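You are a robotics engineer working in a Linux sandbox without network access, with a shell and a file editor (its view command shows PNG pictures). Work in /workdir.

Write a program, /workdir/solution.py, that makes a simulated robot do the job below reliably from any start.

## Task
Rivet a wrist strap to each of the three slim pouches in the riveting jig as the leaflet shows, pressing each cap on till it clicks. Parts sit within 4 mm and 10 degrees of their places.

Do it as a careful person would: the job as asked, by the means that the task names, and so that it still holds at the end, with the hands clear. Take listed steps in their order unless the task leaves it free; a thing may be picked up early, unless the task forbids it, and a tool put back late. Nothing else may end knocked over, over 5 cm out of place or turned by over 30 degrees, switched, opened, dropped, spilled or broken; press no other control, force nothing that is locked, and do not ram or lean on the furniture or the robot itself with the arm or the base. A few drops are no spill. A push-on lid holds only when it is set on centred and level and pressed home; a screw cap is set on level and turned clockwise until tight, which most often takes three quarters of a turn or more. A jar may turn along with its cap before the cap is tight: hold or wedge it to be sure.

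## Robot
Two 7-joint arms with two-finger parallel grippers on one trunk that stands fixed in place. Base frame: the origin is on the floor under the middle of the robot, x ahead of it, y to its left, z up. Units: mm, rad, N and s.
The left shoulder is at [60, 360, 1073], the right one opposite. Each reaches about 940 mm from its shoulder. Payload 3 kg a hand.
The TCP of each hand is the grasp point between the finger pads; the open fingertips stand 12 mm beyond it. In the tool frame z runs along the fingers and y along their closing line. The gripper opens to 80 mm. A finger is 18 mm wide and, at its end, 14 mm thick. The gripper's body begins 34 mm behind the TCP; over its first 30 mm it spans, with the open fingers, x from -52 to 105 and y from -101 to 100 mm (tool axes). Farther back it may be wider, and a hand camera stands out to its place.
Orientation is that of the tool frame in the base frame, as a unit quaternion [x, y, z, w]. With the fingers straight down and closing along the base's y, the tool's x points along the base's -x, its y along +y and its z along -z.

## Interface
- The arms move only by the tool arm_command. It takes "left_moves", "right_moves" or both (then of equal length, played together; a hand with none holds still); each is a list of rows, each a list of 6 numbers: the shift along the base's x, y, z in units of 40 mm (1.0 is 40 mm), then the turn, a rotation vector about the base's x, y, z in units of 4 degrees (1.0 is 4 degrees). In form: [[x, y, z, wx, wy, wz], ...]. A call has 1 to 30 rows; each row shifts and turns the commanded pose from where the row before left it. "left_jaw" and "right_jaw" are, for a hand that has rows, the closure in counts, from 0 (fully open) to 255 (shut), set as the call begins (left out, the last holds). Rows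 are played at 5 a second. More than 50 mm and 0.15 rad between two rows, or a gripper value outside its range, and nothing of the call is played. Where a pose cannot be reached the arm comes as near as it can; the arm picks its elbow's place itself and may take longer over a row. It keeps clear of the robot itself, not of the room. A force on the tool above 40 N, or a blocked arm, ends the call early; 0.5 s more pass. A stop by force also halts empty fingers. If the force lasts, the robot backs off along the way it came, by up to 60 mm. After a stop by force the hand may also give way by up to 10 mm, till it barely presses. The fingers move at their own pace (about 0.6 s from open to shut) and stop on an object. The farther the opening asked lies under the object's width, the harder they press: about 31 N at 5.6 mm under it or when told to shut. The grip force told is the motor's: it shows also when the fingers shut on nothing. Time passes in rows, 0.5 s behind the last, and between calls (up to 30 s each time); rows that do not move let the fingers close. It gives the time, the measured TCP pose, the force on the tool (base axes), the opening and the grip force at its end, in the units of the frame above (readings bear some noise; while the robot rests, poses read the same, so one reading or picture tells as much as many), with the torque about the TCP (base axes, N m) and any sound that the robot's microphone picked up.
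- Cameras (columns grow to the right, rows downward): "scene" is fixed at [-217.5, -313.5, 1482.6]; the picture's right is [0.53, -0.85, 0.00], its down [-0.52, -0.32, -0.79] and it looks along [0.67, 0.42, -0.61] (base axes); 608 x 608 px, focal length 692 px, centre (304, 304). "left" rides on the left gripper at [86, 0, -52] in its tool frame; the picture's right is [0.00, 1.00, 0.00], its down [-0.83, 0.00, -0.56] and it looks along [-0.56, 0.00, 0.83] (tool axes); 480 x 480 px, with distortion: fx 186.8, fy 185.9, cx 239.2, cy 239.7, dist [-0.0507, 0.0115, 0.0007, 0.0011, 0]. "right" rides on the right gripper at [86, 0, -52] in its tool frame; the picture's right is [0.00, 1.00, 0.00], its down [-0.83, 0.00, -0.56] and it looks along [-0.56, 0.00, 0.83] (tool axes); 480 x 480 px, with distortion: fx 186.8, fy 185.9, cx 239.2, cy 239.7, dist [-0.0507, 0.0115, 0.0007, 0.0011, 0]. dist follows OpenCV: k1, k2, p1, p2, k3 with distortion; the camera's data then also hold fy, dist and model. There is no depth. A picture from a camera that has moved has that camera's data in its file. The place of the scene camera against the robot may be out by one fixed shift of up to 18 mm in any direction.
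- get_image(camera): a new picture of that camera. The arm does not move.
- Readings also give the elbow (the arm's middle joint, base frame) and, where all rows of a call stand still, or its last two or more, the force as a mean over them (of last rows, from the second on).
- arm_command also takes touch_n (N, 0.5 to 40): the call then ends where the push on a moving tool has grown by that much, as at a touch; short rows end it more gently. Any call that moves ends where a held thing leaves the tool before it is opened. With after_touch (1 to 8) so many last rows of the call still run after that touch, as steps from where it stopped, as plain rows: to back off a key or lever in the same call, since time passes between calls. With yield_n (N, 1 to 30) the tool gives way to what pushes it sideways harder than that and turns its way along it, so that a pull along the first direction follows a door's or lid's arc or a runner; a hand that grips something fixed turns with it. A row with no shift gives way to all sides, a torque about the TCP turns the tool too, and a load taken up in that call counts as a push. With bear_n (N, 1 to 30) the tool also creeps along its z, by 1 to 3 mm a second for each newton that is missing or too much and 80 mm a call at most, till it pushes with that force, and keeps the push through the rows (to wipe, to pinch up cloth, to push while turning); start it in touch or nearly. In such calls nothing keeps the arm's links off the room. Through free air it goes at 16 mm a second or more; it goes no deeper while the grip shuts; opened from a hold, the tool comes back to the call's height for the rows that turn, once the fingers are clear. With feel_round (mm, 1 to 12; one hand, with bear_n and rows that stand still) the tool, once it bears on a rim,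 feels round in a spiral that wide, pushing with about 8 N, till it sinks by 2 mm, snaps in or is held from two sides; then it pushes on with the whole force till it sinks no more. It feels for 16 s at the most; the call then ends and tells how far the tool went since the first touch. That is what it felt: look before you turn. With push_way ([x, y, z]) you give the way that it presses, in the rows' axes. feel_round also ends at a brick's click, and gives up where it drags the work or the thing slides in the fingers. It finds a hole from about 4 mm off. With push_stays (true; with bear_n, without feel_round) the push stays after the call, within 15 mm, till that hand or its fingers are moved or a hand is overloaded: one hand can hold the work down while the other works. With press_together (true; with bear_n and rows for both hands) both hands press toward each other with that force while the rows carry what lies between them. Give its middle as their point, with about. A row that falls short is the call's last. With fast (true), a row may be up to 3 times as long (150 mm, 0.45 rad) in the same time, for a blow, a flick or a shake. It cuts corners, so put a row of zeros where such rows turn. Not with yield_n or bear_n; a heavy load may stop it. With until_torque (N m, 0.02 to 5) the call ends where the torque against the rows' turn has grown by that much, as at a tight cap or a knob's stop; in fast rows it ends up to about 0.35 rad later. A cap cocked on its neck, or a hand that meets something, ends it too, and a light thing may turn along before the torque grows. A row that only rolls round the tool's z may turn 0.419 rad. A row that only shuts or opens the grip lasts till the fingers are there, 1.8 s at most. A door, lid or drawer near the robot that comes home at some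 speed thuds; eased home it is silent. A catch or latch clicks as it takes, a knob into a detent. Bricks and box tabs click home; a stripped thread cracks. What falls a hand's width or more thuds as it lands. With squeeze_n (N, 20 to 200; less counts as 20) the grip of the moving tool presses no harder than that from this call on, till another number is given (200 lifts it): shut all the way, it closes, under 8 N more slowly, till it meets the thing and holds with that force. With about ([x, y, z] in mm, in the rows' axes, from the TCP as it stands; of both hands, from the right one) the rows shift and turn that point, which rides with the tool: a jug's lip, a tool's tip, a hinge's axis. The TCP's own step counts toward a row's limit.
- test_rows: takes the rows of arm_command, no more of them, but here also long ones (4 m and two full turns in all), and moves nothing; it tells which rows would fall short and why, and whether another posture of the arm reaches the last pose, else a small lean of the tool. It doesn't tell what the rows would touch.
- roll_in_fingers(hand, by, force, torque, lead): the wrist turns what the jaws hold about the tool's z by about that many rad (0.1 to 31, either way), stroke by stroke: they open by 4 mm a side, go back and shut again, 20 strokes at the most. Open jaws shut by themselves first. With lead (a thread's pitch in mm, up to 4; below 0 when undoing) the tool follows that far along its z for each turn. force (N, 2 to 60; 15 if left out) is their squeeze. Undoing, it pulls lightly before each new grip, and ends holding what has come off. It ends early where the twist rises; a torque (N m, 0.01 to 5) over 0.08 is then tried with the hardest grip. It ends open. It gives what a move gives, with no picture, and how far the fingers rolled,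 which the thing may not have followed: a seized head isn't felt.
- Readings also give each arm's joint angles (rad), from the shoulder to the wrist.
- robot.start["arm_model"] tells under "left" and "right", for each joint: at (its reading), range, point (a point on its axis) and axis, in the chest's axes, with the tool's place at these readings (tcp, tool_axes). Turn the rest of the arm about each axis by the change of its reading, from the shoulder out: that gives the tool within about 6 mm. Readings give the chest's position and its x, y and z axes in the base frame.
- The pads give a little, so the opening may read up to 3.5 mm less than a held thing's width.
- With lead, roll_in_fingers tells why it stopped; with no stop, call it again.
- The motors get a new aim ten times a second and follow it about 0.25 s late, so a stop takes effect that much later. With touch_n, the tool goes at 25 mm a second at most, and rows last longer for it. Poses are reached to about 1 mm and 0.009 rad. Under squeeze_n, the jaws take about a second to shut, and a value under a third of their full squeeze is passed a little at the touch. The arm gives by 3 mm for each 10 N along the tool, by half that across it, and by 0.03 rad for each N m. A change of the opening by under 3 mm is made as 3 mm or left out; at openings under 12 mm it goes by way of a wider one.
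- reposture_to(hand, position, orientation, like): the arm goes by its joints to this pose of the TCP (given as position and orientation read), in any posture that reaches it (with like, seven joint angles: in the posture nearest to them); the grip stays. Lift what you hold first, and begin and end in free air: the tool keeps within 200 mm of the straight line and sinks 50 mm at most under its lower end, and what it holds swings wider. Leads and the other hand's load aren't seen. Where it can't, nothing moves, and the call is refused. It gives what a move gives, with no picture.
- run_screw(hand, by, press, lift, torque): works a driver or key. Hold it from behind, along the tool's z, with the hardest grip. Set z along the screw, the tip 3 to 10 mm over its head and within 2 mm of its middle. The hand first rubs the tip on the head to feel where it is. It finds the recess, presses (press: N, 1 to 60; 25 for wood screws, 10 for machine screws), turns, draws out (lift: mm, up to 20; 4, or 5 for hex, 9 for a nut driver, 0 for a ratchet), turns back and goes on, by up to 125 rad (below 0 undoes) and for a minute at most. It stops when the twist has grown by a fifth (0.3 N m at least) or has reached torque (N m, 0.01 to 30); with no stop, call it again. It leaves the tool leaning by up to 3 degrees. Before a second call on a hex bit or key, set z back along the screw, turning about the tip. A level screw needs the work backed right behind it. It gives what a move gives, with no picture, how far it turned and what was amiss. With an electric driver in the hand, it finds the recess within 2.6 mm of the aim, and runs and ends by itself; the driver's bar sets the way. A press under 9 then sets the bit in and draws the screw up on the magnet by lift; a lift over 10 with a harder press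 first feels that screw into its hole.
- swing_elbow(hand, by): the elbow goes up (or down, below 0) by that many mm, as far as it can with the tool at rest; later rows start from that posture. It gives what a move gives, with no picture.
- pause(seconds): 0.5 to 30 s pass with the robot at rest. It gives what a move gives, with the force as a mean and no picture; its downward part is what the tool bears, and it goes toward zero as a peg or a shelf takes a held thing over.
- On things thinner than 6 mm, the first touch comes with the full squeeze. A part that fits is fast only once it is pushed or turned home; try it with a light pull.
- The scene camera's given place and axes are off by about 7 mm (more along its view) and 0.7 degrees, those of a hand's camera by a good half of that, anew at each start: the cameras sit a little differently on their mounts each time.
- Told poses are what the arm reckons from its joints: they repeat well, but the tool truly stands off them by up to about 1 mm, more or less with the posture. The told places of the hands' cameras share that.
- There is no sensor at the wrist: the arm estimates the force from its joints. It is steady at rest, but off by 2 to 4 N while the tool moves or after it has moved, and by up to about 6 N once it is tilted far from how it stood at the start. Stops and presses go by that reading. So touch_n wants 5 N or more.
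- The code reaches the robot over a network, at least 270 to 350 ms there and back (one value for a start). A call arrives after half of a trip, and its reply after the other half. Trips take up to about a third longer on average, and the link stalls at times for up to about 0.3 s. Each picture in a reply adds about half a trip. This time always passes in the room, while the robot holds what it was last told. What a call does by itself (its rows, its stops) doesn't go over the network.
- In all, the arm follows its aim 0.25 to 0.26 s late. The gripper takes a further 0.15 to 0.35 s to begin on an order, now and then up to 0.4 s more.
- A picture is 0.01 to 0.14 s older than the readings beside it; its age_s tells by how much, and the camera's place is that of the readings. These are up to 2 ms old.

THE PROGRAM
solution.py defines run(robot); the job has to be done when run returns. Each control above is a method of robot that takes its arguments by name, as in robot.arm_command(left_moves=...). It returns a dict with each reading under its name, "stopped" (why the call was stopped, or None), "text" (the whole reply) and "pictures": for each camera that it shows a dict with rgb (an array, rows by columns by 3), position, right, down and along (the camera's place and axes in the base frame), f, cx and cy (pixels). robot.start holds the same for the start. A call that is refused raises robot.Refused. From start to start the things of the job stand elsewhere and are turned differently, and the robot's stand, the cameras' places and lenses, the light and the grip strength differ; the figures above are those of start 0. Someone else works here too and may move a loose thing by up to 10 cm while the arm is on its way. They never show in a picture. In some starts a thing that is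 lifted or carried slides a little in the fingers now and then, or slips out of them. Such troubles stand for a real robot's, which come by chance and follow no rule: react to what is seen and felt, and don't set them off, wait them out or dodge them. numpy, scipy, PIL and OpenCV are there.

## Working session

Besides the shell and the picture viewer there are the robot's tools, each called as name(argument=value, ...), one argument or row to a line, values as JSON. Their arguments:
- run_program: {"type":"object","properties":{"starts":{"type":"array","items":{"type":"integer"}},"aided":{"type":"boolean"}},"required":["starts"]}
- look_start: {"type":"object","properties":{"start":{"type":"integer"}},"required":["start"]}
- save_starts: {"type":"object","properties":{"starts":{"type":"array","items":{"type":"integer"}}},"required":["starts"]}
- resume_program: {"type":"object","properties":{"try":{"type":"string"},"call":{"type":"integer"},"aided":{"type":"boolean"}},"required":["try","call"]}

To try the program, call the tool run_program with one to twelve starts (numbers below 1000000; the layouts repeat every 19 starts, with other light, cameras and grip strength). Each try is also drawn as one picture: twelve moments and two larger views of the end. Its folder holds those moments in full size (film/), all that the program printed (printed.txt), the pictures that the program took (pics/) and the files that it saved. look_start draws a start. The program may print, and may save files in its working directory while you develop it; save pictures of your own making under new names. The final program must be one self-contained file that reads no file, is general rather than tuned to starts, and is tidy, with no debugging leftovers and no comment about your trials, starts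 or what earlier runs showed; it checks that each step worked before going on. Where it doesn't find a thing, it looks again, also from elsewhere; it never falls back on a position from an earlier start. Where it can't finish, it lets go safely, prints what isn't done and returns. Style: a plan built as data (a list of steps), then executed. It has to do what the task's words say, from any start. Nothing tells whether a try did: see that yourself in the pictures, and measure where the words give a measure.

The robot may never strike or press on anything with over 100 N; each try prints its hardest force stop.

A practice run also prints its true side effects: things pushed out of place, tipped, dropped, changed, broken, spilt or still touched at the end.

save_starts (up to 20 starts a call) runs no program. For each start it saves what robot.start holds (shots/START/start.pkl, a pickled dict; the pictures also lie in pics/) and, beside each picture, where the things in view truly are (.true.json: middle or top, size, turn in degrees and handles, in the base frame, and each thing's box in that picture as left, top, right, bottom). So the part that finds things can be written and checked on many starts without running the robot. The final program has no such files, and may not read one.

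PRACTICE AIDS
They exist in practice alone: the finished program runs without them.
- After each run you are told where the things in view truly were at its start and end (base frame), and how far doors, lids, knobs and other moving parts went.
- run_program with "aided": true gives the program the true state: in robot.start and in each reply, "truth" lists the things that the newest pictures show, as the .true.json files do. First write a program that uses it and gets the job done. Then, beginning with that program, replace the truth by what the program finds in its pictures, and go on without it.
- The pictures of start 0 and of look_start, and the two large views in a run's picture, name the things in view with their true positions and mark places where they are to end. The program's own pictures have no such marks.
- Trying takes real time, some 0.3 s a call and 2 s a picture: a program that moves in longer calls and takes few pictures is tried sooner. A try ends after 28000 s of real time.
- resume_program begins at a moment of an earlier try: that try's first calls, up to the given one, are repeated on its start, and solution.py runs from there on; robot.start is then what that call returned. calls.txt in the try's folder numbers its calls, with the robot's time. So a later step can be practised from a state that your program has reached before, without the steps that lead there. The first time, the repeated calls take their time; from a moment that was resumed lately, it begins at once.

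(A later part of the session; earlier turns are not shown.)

View /workdir/tmp/a.png

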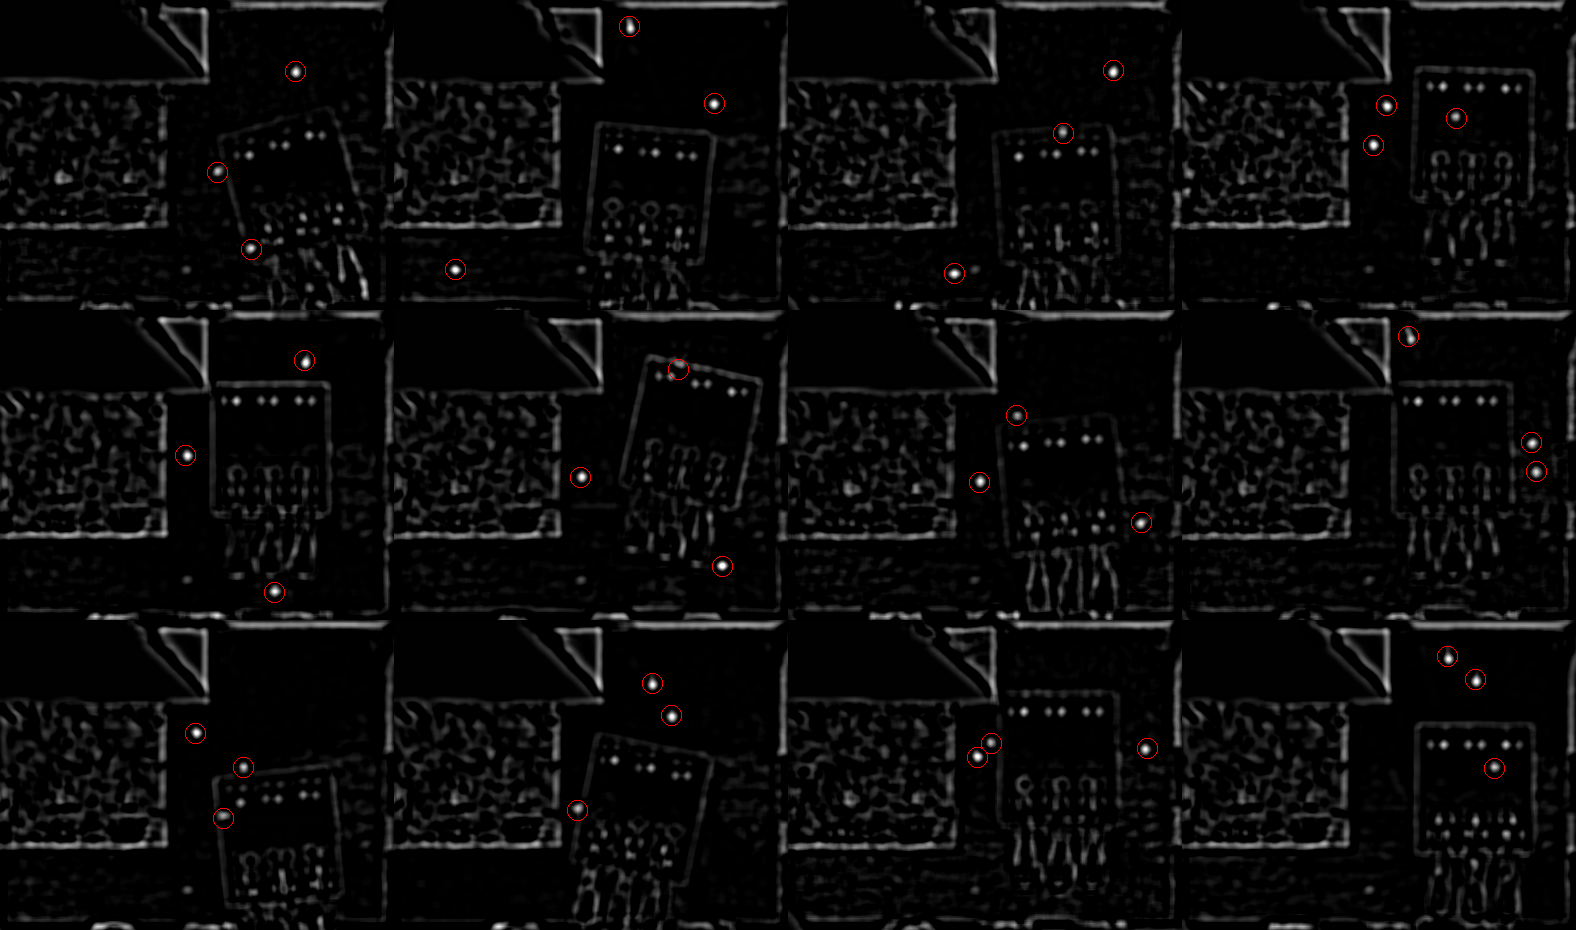

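```bash
cd /workdir && ls -la src dev && cat src/a_geometry.py src/b_vision.py
```

```text
dev:
total 148
drwxr-xr-x  2 agent agent 4096 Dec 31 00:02 .
drwxr-xr-x 10 agent agent 4096 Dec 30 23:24 ..
-rw-r--r--  1 agent agent 2037 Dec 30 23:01 base.py
-rw-r--r--  1 agent agent 2832 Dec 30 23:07 cal4.pkl
-rw-r--r--  1 agent agent  741 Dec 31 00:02 data.py
-rw-r--r--  1 agent agent 1353 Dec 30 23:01 e1.py
-rw-r--r--  1 agent agent 2028 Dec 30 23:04 e2.py
-rw-r--r--  1 agent agent 1200 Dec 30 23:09 e3.py
-rw-r--r--  1 agent agent 1231 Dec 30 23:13 e4.py
-rw-r--r--  1 agent agent 2728 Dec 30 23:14 geo.py
-rw-r--r--  1 agent agent  923 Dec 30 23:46 lay.py
-rw-r--r--  1 agent agent 1318 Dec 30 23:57 lib.py
-rwxr-xr-x  1 agent agent  129 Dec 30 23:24 mk.sh
-rw-r--r--  1 agent agent  904 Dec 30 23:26 ov.py
-rw-r--r--  1 agent agent 2605 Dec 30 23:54 rec.py
-rw-r--r--  1 agent agent 2660 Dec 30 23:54 s1.py
-rw-r--r--  1 agent agent 1587 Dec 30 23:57 s2.py
-rw-r--r--  1 agent agent  836 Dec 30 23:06 t1.py
-rw-r--r--  1 agent agent  651 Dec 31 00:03 t10.py
-rw-r--r--  1 agent agent  734 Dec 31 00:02 t11.py
-rw-r--r--  1 agent agent  597 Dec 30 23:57 t12.py
-rw-r--r--  1 agent agent  634 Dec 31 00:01 t13.py
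-rw-r--r--  1 agent agent 3359 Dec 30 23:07 t2.py
-rw-r--r--  1 agent agent  935 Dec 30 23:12 t3.py
-rw-r--r--  1 agent agent 2076 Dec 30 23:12 t4.py
-rw-r--r--  1 agent agent  539 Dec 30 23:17 t5.py
-rw-r--r--  1 agent agent 2020 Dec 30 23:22 t6.py
-rw-r--r--  1 agent agent 2320 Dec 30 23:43 t7.py
-rw-r--r--  1 agent agent 1270 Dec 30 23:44 t8.py
-rw-r--r--  1 agent agent 1003 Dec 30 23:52 t9.py
-rw-r--r--  1 agent agent 1672 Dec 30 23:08 view.py
-rw-r--r--  1 agent agent 3191 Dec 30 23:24 x1.py
-rw-r--r--  1 agent agent 3452 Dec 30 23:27 x2.py
-rw-r--r--  1 agent agent 5634 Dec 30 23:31 x3.py
-rw-r--r--  1 agent agent 1655 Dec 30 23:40 x4.py
-rw-r--r--  1 agent agent  791 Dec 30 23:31 xc.py

src:
total 60
drwxr-xr-x  2 agent agent  4096 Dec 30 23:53 .
drwxr-xr-x 10 agent agent  4096 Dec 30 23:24 ..
-rw-r--r--  1 agent agent  2192 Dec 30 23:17 a_geometry.py
-rw-r--r--  1 agent agent 11375 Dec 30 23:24 b_vision.py
-rw-r--r--  1 agent agent  5567 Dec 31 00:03 c_shapes.py
-rw-r--r--  1 agent agent  4734 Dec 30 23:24 d_hand.py
-rw-r--r--  1 agent agent  9984 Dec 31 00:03 e_room.py
-rw-r--r--  1 agent agent  6551 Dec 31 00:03 f_finding.py
"""Rivet a wrist strap to each of three pouches in the riveting jig.

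The leaflet's order is kept: posts into the anvils, pouches over the posts,
strap tabs over the posts, caps pressed on. Every part is found and measured
by fitting its outline to the hand cameras' pictures. Lengths are in mm and
angles in degrees.
"""
import itertools
import math
import re
from collections import namedtuple

import cv2
import numpy as np
from scipy.spatial.transform import Rotation


# ---------------------------------------------------------------- geometry

def frame(position=(0, 0, 0), axes=None):
    result = np.eye(4)
    result[:3, 3] = position
    if axes is not None:
        result[:3, :3] = axes
    return result


def turn(*vector):
    """Rotation matrix of a rotation vector."""
    return cv2.Rodrigues(np.radians(np.array(vector, float)))[0]


def level(x, y, z, yaw=0.0):
    return frame((x, y, z), turn(0, 0, yaw))


def nudge(six):
    """Frame of a small shift and rotation vector."""
    return frame(six[:3], turn(*six[3:6]))


def inverse(f):
    return frame(-f[:3, :3].T @ f[:3, 3], f[:3, :3].T)


def apply(f, points):
    return np.asarray(points, float) @ f[:3, :3].T + f[:3, 3]


def unit(v):
    return v / np.maximum(np.linalg.norm(v, axis=-1, keepdims=True), 1e-9)


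def wrap(angle):
    return (angle + 180.0) % 360.0 - 180.0


def heading(v):
    return math.degrees(math.atan2(v[1], v[0]))


def yaw_of(f):
    return heading(f[:3, 0])


def lean_of(f):
    """Angle of the frame's z axis from the vertical."""
    return math.degrees(math.acos(np.clip(f[2, 2], -1, 1)))


def apart(a, b):
    """Horizontal distance."""
    return math.hypot(a[0] - b[0], a[1] - b[1])


def span(low, high, step):
    return np.linspace(low, high, int(round((high - low) / step)) + 1)


def corners(low, high):
    return np.array(list(itertools.product(*zip(low, high))), float)


FINGERS_DOWN = np.diag([-1.0, 1.0, -1.0])


def tool_frame(pose):
    """Frame of a pose (x, y, z, yaw, tilt). At yaw 0 the camera is on the
    robot's side of the hand; a positive tilt raises the camera."""
    return frame(pose[:3], turn(0, 0, pose[3]) @ FINGERS_DOWN @ turn(0, pose[4], 0))


# ---------------------------------------------------------------- pictures

NOMINAL_MOUNT = frame((86.3, 0, -52.0), turn(0, -34.2, 0) @ turn(0, 0, 90))
FINGERTIP = 12.0
FINGER_HULLS = (
    [(x, y, z) for y in (-0.3, 14.6) for x, z in ((9.3, 9.9), (4, 12.3), (-6, 12.3), (-9.3, 8), (-9.3, -6), (9.3, -6))],
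    [(x, y, z) for x in (-10.5, 10.5) for y, z in ((7.5, -5), (17, -5), (14, -40), (34, -28))],
)
HAND_BODY = (11.0, 0.0, -34.0)


class View:
    """A hand camera's picture. `mount` is the camera's frame in the tool's."""

    def __init__(self, picture, mount, opening):
        u, _, vt = np.linalg.svd(np.stack([picture['right'], picture['down'], picture['along']], 1))
        self.tool = frame(picture['position'], u @ vt) @ inverse(NOMINAL_MOUNT)
        self.mount = mount
        self.opening = opening
        self.focal = np.array([picture['f'], picture.get('fy', picture['f'])], float)
        self.centre = np.array([picture['cx'], picture['cy']], float)
        self.dist = [float(d) for d in picture.get('dist', np.zeros(5))]
        self.rgb = np.asarray(picture['rgb'], np.float32)
        self.smooth = cv2.GaussianBlur(self.rgb, (0, 0), 0.7)
        self.hidden = self.gripper_mask()

    @property
    def camera(self):
        return self.tool @ self.mount

    def pixels(self, points):
        """Where points in the camera's frame show."""
        depth = np.maximum(points[..., 2], 1.0)
        x, y = np.clip(points[..., 0] / depth, -3, 3), np.clip(points[..., 1] / depth, -3, 3)
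        k1, k2, p1, p2, k3 = self.dist
        r = x * x + y * y
        gain = 1 + r * (k1 + r * (k2 + r * k3))
        bent = np.stack([x * gain + 2 * p1 * x * y + p2 * (r + 2 * x * x),
                         y * gain + 2 * p2 * x * y + p1 * (r + 2 * y * y)], -1)
        return bent * self.focal + self.centre

    def project(self, points):
        return self.pixels(apply(inverse(self.camera), points))

    def gripper_mask(self):
        mask = np.zeros(self.rgb.shape[:2], np.uint8)
        hulls = [(np.array(hull) + (0, self.opening / 2, 0)) * (1, side, 1)
                 for hull in FINGER_HULLS for side in (1, -1)]
        for hull in hulls:
            uv = self.pixels(apply(inverse(self.mount), hull))
            cv2.fillConvexPoly(mask, cv2.convexHull(np.round(uv * 8).astype(np.int32)), 1, shift=3)
        mask[int(self.pixels(apply(inverse(self.mount), HAND_BODY))[1]) - 6:] = 1
        return cv2.dilate(mask, np.ones((3, 3), np.uint8))

    def shows(self, uv, past_gripper=True):
        rows, columns = self.hidden.shape
        inside = (uv[..., 0] > 3) & (uv[..., 0] < columns - 4) & (uv[..., 1] > 3) & (uv[..., 1] < rows - 4)
        if not past_gripper:
            return inside
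        u = np.clip(np.round(uv[..., 0]), 0, columns - 1).astype(int)
        v = np.clip(np.round(uv[..., 1]), 0, rows - 1).astype(int)
        return inside & (self.hidden[v, u] == 0)


def sample(image, uv, method=cv2.INTER_LINEAR):
    uv = uv.astype(np.float32)
    return cv2.remap(image, uv[..., 0], uv[..., 1], method, borderMode=cv2.BORDER_REPLICATE)


# ---------------------------------------------------------------- outlines
# An outline is an array with a row for each point on a thing's edges: the
# point, the edge's direction and the kind of step in colour. Seen from the
# camera, the thing lies to the left of the direction.

DARKER, ANY, BRIGHTER = -1, 0, 1


def line(a, b, kind, step=1.5):
    a, b = np.array(a, float), np.array(b, float)
    count = max(1, int(round(np.linalg.norm(b - a) / step)))
    points = a + (np.arange(count)[:, None] + 0.5) / count * (b - a)
    return np.c_[points, np.tile(unit(b - a), (count, 1)), np.full(count, kind)]


def polyline(points, z, kind, step=1.5):
    return np.vstack([line((*a, z), (*b, z), kind, step) for a, b in zip(points, points[1:])])


def circle(centre, radius, kind, count=32):
    angle = (np.arange(count) + 0.5) * 2 * np.pi / count
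    out = np.c_[np.cos(angle), np.sin(angle), np.zeros(count)]
    return np.c_[np.array(centre) + radius * out, -out[:, 1], out[:, 0], out[:, 2], np.full(count, kind)]


def facing(outline, eye):
    """For level edges: the cosine between the way out of the thing and the way to the eye."""
    out = np.c_[outline[:, 4], -outline[:, 3], np.zeros(len(outline))]
    return (out * unit(eye - outline[:, :3])).sum(1)


def mirrored(outline):
    return np.vstack([outline, outline * (1, -1, 1, -1, 1, -1, 1)])


def finger_outline(opening):
    one = np.vstack([
        line((9, 9.45, -4.5), (9, 9.45, 7.5), DARKER, 0.8),
        line((9, 14.3, -4.5), (9, 14.3, 7.0), BRIGHTER, 1.2),
        line((9, 8.0, 9.7), (9, 2.0, 9.7), DARKER, 0.6),
        line((-7, 8.0, -6.05), (7, 8.0, -6.05), DARKER, 1.2),
        line((-9, 1.2, -5.5), (-9, 7.0, -5.5), DARKER, 0.6),
    ])
    one[:, 1] += opening / 2
    return mirrored(one)


# ---------------------------------------------------------------- fitting

Sight = namedtuple('Sight', 'view shape place past_gripper', defaults=(True,))
Sight.__doc__ = """One thing in one picture. place(x) gives the thing's frame in the camera's
for the unknowns x; shape(eye) gives its outline as seen from a point in its own frame."""
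Fit = namedtuple('Fit', 'x support')


def trace(view, outline, placed):
    """Pixels of the outline and their outward normals, for one frame or a stack of frames."""
    axes = np.swapaxes(placed[..., :3, :3], -1, -2)
    points = outline[:, :3] @ axes + placed[..., None, :3, 3]
    uv = view.pixels(points)
    along = unit(view.pixels(points + 0.2 * outline[:, 3:6] @ axes) - uv)
    return uv, np.stack([-along[..., 1], along[..., 0]], -1)


def contrast(inside, outside, kind):
    """Strength of the step between two colours, against their brightness."""
    step = inside - outside
    light = step.mean(-1)
    tint = np.linalg.norm(step - light[..., None], axis=-1)
    return np.where(kind == ANY, np.hypot(light, 1.5 * tint), light * kind)


def find_edges(view, uv, normals, kind, reach):
    """For each point the offset along its normal to the best edge, and the edge's strength."""
    offsets = span(-reach - 0.75, reach + 0.75, 0.25)
    profile = sample(view.smooth, uv[:, None] + offsets[:, None] * normals[:, None], cv2.INTER_CUBIC)
    steps = contrast(profile[:, :-4], profile[:, 4:], kind[:, None])
    offsets = offsets[2:-2]
    middle = steps[:, 1:-1]
    peaks = np.where((middle >= steps[:, :-2]) & (middle >= steps[:, 2:]), middle, 0)
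    best = (peaks * np.exp(-0.7 * (offsets[1:-1] / reach) ** 2)).argmax(1)
    rows = np.arange(len(uv))
    a, b, c = (steps[rows, best + k] for k in range(3))
    fine = np.clip(0.5 * (a - c) / np.minimum(a - 2 * b + c, -1e-6), -1, 1)
    strength = np.maximum(peaks[rows, best], 0) / (profile.mean((1, 2)) + 20)
    return offsets[best + 1] + 0.25 * fine, strength


def fit(sights, start, spread, reaches=(4, 3, 2, 1.5, 1.5)):
    """Move the unknowns till the outlines lie on the pictures' edges. `spread` is how far each
    may be off its start. Also gives for each sight the share of its outline that met an edge."""
    start, spread = np.array(start, float), np.array(spread, float)
    x = start.copy()
    support = []
    for reach in reaches:
        found = []
        for sight in sights:
            placed = sight.place(x)
            outline = sight.shape(inverse(placed)[:3, 3])
            uv, normals = trace(sight.view, outline, placed)
            keep = sight.view.shows(uv, sight.past_gripper)
            if keep.sum() < 6:
                found.append(None)
                continue
            outline, uv, normals = outline[keep], uv[keep], normals[keep]
            offset, strength = find_edges(sight.view, uv, normals, outline[:, 6], reach)
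            found.append((outline[:, :3], uv + offset[:, None] * normals, normals, np.clip(strength / 0.05, 0, 1) ** 2))
        live = [(sight, f) for sight, f in zip(sights, found) if f]
        if not live:
            return Fit(x, [0.0] * len(sights))

        def misses(values):
            return [((s.view.pixels(apply(s.place(values), f[0])) - f[1]) * f[2]).sum(1) for s, f in live]

        miss = np.concatenate(misses(x))
        slope = np.stack([np.concatenate(misses(x + 0.02 * e)) - miss for e in np.eye(len(x))], 1) / 0.02
        trust = np.concatenate([f[3] for _, f in live])
        change = np.zeros(len(x))
        for scale in (reach / 2, reach / 3, reach / 4, reach / 4):
            weight = trust / (1 + ((miss + slope @ change) / scale) ** 2) / 0.5 ** 2
            change = -np.linalg.solve(slope.T @ (weight[:, None] * slope) + np.diag(spread ** -2),
                                      slope.T @ (weight * miss) + (x - start) / spread ** 2)
        x = x + change
        shares = iter(float(np.mean(f[3] * (np.abs(m) < 0.7))) for m, (_, f) in zip(misses(x), live))
        support = [next(shares) if f else 0.0 for f in found]
    return Fit(x, support)


def scores(view, outline, placed, blur=1.0, past_gripper=True):
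    """How well the outline lies on edges, from 0 to 1, for each of a stack of frames."""
    image = cv2.GaussianBlur(view.rgb, (0, 0), blur)
    result = []
    for first in range(0, len(placed), 2000):
        uv, normals = trace(view, outline, placed[first:first + 2000])
        inside, outside = sample(image, uv - blur * normals), sample(image, uv + blur * normals)
        step = contrast(inside, outside, outline[:, 6]) / ((inside + outside).mean(-1) / 2 + 20)
        seen = view.shows(uv, past_gripper)
        result.append((np.tanh(step / 0.12) * seen).sum(1) / np.maximum(seen.sum(1), 0.5 * len(outline)))
    return np.concatenate(result)


def shifted(base, shifts):
    """A stack of frames: `base` moved by each shift along the outer axes."""
    stack = np.tile(base, (len(shifts), 1, 1))
    stack[:, :3, 3] += shifts
    return stack


def grid(*ranges):
    return np.array(list(itertools.product(*ranges)), float)


def locate_fingers(view):
    """The camera's frame in the tool's, from the fingers in one picture."""
    outline = finger_outline(view.opening)
    shifts = grid(span(-7, 7, 0.7), span(-7, 7, 0.7), span(-12, 12, 1.0))
    placed = shifted(inverse(NOMINAL_MOUNT), -shifts)
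    shift = shifts[scores(view, outline, placed, 1.2, past_gripper=False).argmax()]
    sight = Sight(view, lambda eye: outline, lambda x: inverse(NOMINAL_MOUNT @ nudge(x)), False)
    return fit([sight], (*shift, 0, 0, 0), (3, 3, 3, 0.3, 0.3, 0.3), (2.5, 2, 1.5, 1.5))




Found = namedtuple('Found', 'frame support')
FIXED = 1e-3


def locate(views, shape, guess, spread, search=0.0, reaches=(3, 2, 1.5, 1.5)):
    """A thing's frame from its outline, starting at a guess that may be `search` off sideways.
    `spread` says how freely it shifts along and turns about its own axes."""
    if search:
        steps = span(-search, search, max(0.75, search / 10))
        stack = shifted(guess, grid(steps, steps, [0]))
        total = sum(scores(view, shape(apply(inverse(guess), view.camera[:3, 3])), inverse(view.camera) @ stack, 1.2)
                    for view in views)
        guess = stack[total.argmax()]
    sights = [Sight(view, shape, lambda x, seen=inverse(view.camera) @ guess: seen @ nudge(x)) for view in views]
    result = fit(sights, np.zeros(6), spread, reaches)
    return Found(guess @ nudge(result.x), float(np.mean(result.support)))
```

```bash
cd /workdir && cat src/c_shapes.py src/d_hand.py
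```

```text
# ---------------------------------------------------------------- the things
# Each has its own frame, with z up from its underside. The pouch and the tab
# have their origin at the hole; x points away from the robot when they lie in
# the jig.

TABLE_ABOUT = 740.0
LOW_THINGS_TOP = 34.0
TABLE_TOP = ((-230.0, 235.0), (-490.0, 680.0))
BOARD = (95.0, 85.0, 9.0)
BOARD_ROWS, TAB_X, TAB_Z, CAP_X, CAP_Z = (50.0, 0.0, -50.0), -33.5, 21.0, 62.0, 19.0
PLATE = (105.0, 150.0, 10.0)
ANVIL_X, ANVIL_YS, ANVIL_TOP, CUP_FLOOR = -45.8, (-95.0, 0.0, 95.0), 19.6, 16.8
POST_HEAD, POST_LENGTH = 3.0, 15.0
FLAP_LOW, FLAP_TOP = 9.5, 12.5
POUCH_LOW, POUCH_HIGH = (-12.6, -16.8, 0.0), (138.2, 38.7, 22.0)
POUCH_MIDDLE = (62.8, 10.95)
TAB_THICK = 3.5
CAP_PROFILE = ((6.3, 0.0), (6.3, 4.2), (5.6, 5.3), (4.2, 6.2), (2.2, 6.8), (0.0, 7.0))


def skirted(outline, eye, drop):
    """The outline of a slab: where a side faces the eye, its lower edge bounds the slab."""
    outline = outline.copy()
    outline[facing(outline, eye) > 0, 2] -= drop
    return outline


def jig_shape(eye):
    x, y, z = PLATE
    edges = polyline([(x, y), (-x, y), (-x, -y), (x, -y)], z, ANY, 6)
    parts = [edges[facing(edges, eye) < 0.3]]
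    for y in ANVIL_YS:
        parts += [circle((ANVIL_X, y, ANVIL_TOP - 0.5), 10.1, BRIGHTER, 16),
                  circle((ANVIL_X, y, ANVIL_TOP), 6.35, DARKER, 24),
                  line((-82.85, y - 10, 23.3), (-82.85, y + 10, 23.3), ANY, 2.5)]
    return np.vstack(parts)


def anvil_shape(eye):
    return np.vstack([circle((0, 0, -0.5), 10.1, BRIGHTER, 16), circle((0, 0, 0), 6.35, DARKER, 32)])


def stem_shape(eye, low=POST_HEAD + 1):
    toward = unit(np.array([eye[0], eye[1], 0.0]))
    side = 2.0 * np.array([-toward[1], toward[0], 0.0])
    top, bottom = np.array([0, 0, POST_LENGTH - 1.0]), np.array([0, 0, low])
    tip = circle((0, 0, POST_LENGTH - 0.5), 1.75, ANY, 16)
    if math.hypot(eye[0], eye[1]) < 0.3 * abs(eye[2]):
        return tip
    tip = tip[tip[:, :3] @ toward * eye[2] < 0]
    return np.vstack([line(side + bottom, side + top, ANY, 1.0), line(top - side, bottom - side, ANY, 1.0), tip])


def crosses(points, eye, radius, low, high):
    """Whether the lines from points to the eye pass through a cylinder about the z axis."""
    path = points[:, None] + span(0.5, 20, 0.5)[:, None] * unit(eye - points)[:, None]
    return ((np.hypot(path[..., 0], path[..., 1]) < radius) & (path[..., 2] > low) & (path[..., 2] < high)).any(1)


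def head_shape(eye):
    """The face of a post's head that is in view and, seen from the side, the rim's other edge."""
    shown, other = (POST_HEAD, 0.0) if eye[2] > 0 else (0.0, POST_HEAD)
    head = circle((0, 0, shown), 6.0, ANY, 36)
    if unit(eye)[2] < 0.45:
        rim = circle((0, 0, other), 6.0, ANY, 36)
        head = np.vstack([head, rim[facing(rim, eye) > 0]])
    return head[~crosses(head[:, :3], eye, 2.7, POST_HEAD, POST_LENGTH + 0.5)]


def post_shape(eye):
    stem = stem_shape(eye)
    return np.vstack([head_shape(eye), stem[~crosses(stem[:, :3], eye, 6.3, 0, POST_HEAD)]])


def board_shape(eye):
    x, y, z = BOARD
    edges = np.vstack([polyline([(-x + 4, -y), (x, -y), (x, y), (-x + 4, y)], z, ANY, 5)])
    rings = [circle((0, row, z + 1.5), 8.5, ANY, 16) for row in BOARD_ROWS]
    return np.vstack([edges[facing(edges, eye) < 0.3], *rings])


def cap_shape(eye):
    """The dome against what lies behind it."""
    angle = np.radians(span(0, 352.5, 7.5))
    body = np.array([(r * math.cos(a), r * math.sin(a), z) for r, z in CAP_PROFILE[:-1] for a in angle] + [(0, 0, 7.0)])
    ahead = unit(-eye)
    right = unit(np.cross(ahead, (0.001, 0.002, 1)))
    rays = body - eye
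    flat = np.c_[rays @ right, rays @ np.cross(right, ahead)] / (rays @ ahead)[:, None]
    rim = body[cv2.convexHull(flat.astype(np.float32), returnPoints=False).ravel()]
    outline = np.vstack([line(a, b, ANY, 0.8) for a, b in zip(rim, np.roll(rim, -1, 0))])
    return outline[outline[:, 2] > 3.0]


def flap_shape(eye):
    (x, right, _), (_, left, _) = POUCH_LOW, POUCH_HIGH
    edges = polyline([(11, left), (x, left), (x, right), (11, right)], FLAP_TOP, DARKER, 2.5)
    stitches = [polyline([(-10.9, y + 1), (-10.9, y - 1)], FLAP_TOP, BRIGHTER, 2) for y in span(-10.8, 34.2, 5)]
    stitches += [polyline([(-9.7, y - 1), (-9.7, y + 1)], FLAP_TOP, BRIGHTER, 2) for y in span(-10.8, 34.2, 5)]
    edges = skirted(edges, eye, FLAP_TOP - FLAP_LOW)
    edges[:, 6] = ANY
    return np.vstack([edges, circle((0, 0, FLAP_TOP), 2.9, ANY, 28), *stitches])


def pouch_shape(eye):
    (_, right, _), (end, left, _) = POUCH_LOW, POUCH_HIGH
    sides = np.vstack([polyline([(15, right), (end - 3, right)], 11.0, DARKER, 4),
                       polyline([(end - 3, left), (15, left)], 11.0, DARKER, 4)])
    return np.vstack([flap_shape(eye), sides[np.abs(facing(sides, eye)) < 0.45]])


def tab_shape(eye):
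    half = [(10.9, 0), (10.9, 5.8), (4.2, 11.2), (0, 11.5), (-5.8, 11.4), (-14.5, 5.5), (-17.5, 5.5)]
    edges = np.vstack([polyline(half, TAB_THICK, DARKER, 1.2), polyline([(-21.05, 5), (-21.05, 0)], TAB_THICK, DARKER, 1.2),
                       polyline([(-29.2, 0), (-29.2, 3.8)], 4.7, DARKER, 1.2),
                       polyline([(-33, 4), (-39, 4)], 4.7, DARKER, 1.5),
                       polyline([(-49, 4), (-56, 4)], 4.7, DARKER, 1.5)])
    outline = [skirted(mirrored(edges), eye, TAB_THICK), circle((-44.2, 0, 5.3), 3.7, BRIGHTER, 16)]
    if unit(eye)[2] > 0.9:
        outline.append(circle((0, 0, TAB_THICK), 2.45, DARKER, 20))
    return np.vstack(outline)


# ---------------------------------------------------------------- the hands

class Trouble(Exception):
    """A step did not go as planned and has to be tried anew."""


OPEN = 80.0


class Hand:
    """One arm with its gripper and camera. Poses are (x, y, z, yaw, tilt)."""

    def __init__(self, robot, name):
        self.robot, self.name = robot, name
        self.side = 1 if name == 'left' else -1
        self.shoulder = np.array([60.0, 360.0 * self.side, 1073.0])
        self.mount = NOMINAL_MOUNT
        self.bias = np.zeros(3)
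        self.reply = robot.start
        self.angles = np.zeros(2)
        self.adopt_orientation()

    def reading(self, what):
        return np.array(self.reply[f'{self.name}_{what}'], float)

    @property
    def tool(self):
        return frame(self.reading('position') + self.bias, Rotation.from_quat(self.reading('orientation')).as_matrix())

    @property
    def pose(self):
        return np.r_[self.tool[:3, 3], self.angles]

    @property
    def opening(self):
        return float(self.reading('gripper_width'))

    def adopt_orientation(self):
        """Take the measured orientation for the commanded one, as the robot does after a stop."""
        self.aim = self.tool[:3, :3]
        yaw = heading(self.aim[:, 1]) - 90
        upright = turn(0, 0, -yaw) @ self.aim
        self.angles = np.array([self.angles[0] + wrap(yaw - self.angles[0]), -math.degrees(math.asin(upright[0, 2]))])

    def send(self, rows, opening=None, **options):
        options[f'{self.name}_moves'] = [[float(v) for v in row] for row in rows]
        if opening is not None:
            options[f'{self.name}_jaw'] = int(round(np.clip(255 * (1 - opening / OPEN), 0, 255)))
        self.reply = self.robot.arm_command(**options)
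        return self.reply['stopped']

    def move(self, *poses, step=45.0, opening=None, **options):
        """Go through the poses in straight lines. Gives the reason if the robot stopped early."""
        here, axes, plan = self.pose, self.aim, []
        for pose in poses:
            change = np.array(pose, float) - here
            count = max(1, math.ceil(np.linalg.norm(change[:3]) / step), math.ceil(np.linalg.norm(change[3:]) / 7.5))
            for k in range(1, count + 1):
                between = here + change * k / count
                turned = tool_frame(between)[:3, :3]
                spin = Rotation.from_matrix(turned @ axes.T).as_rotvec(degrees=True)
                plan.append((np.r_[change[:3] / count / 40, spin / 4], between[3:], turned))
                axes = turned
            here = here + change
        for first in range(0, len(plan), 30):
            chunk = plan[first:first + 30]
            stopped = self.send([row for row, _, _ in chunk], opening, **options)
            self.angles, self.aim = chunk[-1][1:]
            if Rotation.from_matrix(self.aim.T @ self.tool[:3, :3]).magnitude() > 0.03:
                self.adopt_orientation()
            if stopped:
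                return stopped
        return None

    def go(self, *poses, **options):
        """A move through free air."""
        stopped = self.move(*poses, **options)
        if stopped or np.linalg.norm(self.pose[:3] - poses[-1][:3]) > 4:
            raise Trouble(f'the {self.name} arm did not arrive ({stopped or "out of reach"})')

    def set_jaws(self, opening, rows=3):
        self.send([np.zeros(6)] * rows, opening)

    def look(self):
        picture = self.robot.get_image(camera=self.name)['pictures'][self.name]
        view = View(picture, self.mount, self.opening)
        self.bias = view.tool[:3, 3] - self.reading('position')
        return view


def raised(pose, by):
    return np.array(pose, float) + (0, 0, by, 0, 0)


def camera_pose(place, yaw, tilt=0.0):
    """The pose that brings the camera to a place."""
    return np.r_[place - apply(tool_frame((0, 0, 0, yaw, tilt)), NOMINAL_MOUNT[:3, 3]), yaw, tilt]


def calibrate(hand, fingers, views, jig):
    """Fit the camera's mount and the jig's place together. The fingers tie the camera to the
    tool; the jig, seen from several sides, gives the camera's true direction."""
    first = locate_fingers(fingers[0]).x
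    sights = [Sight(view, jig_shape, lambda x, view=view: inverse(view.tool @ NOMINAL_MOUNT @ nudge(x)) @ jig @ level(*x[6:]))
              for view in views]
    sights += [Sight(view, lambda eye, view=view: finger_outline(view.opening),
                     lambda x: inverse(NOMINAL_MOUNT @ nudge(x)), False) for view in fingers]
    result = fit(sights, (*first, 0, 0, 0, 0), (3, 3, 3, 1, 1, 1, 8, 8, 4, 3), (6, 4, 3, 2, 1.5, 1.5))
    hand.mount = NOMINAL_MOUNT @ nudge(result.x)
    return Found(jig @ level(*result.x[6:]), min(result.support))
```

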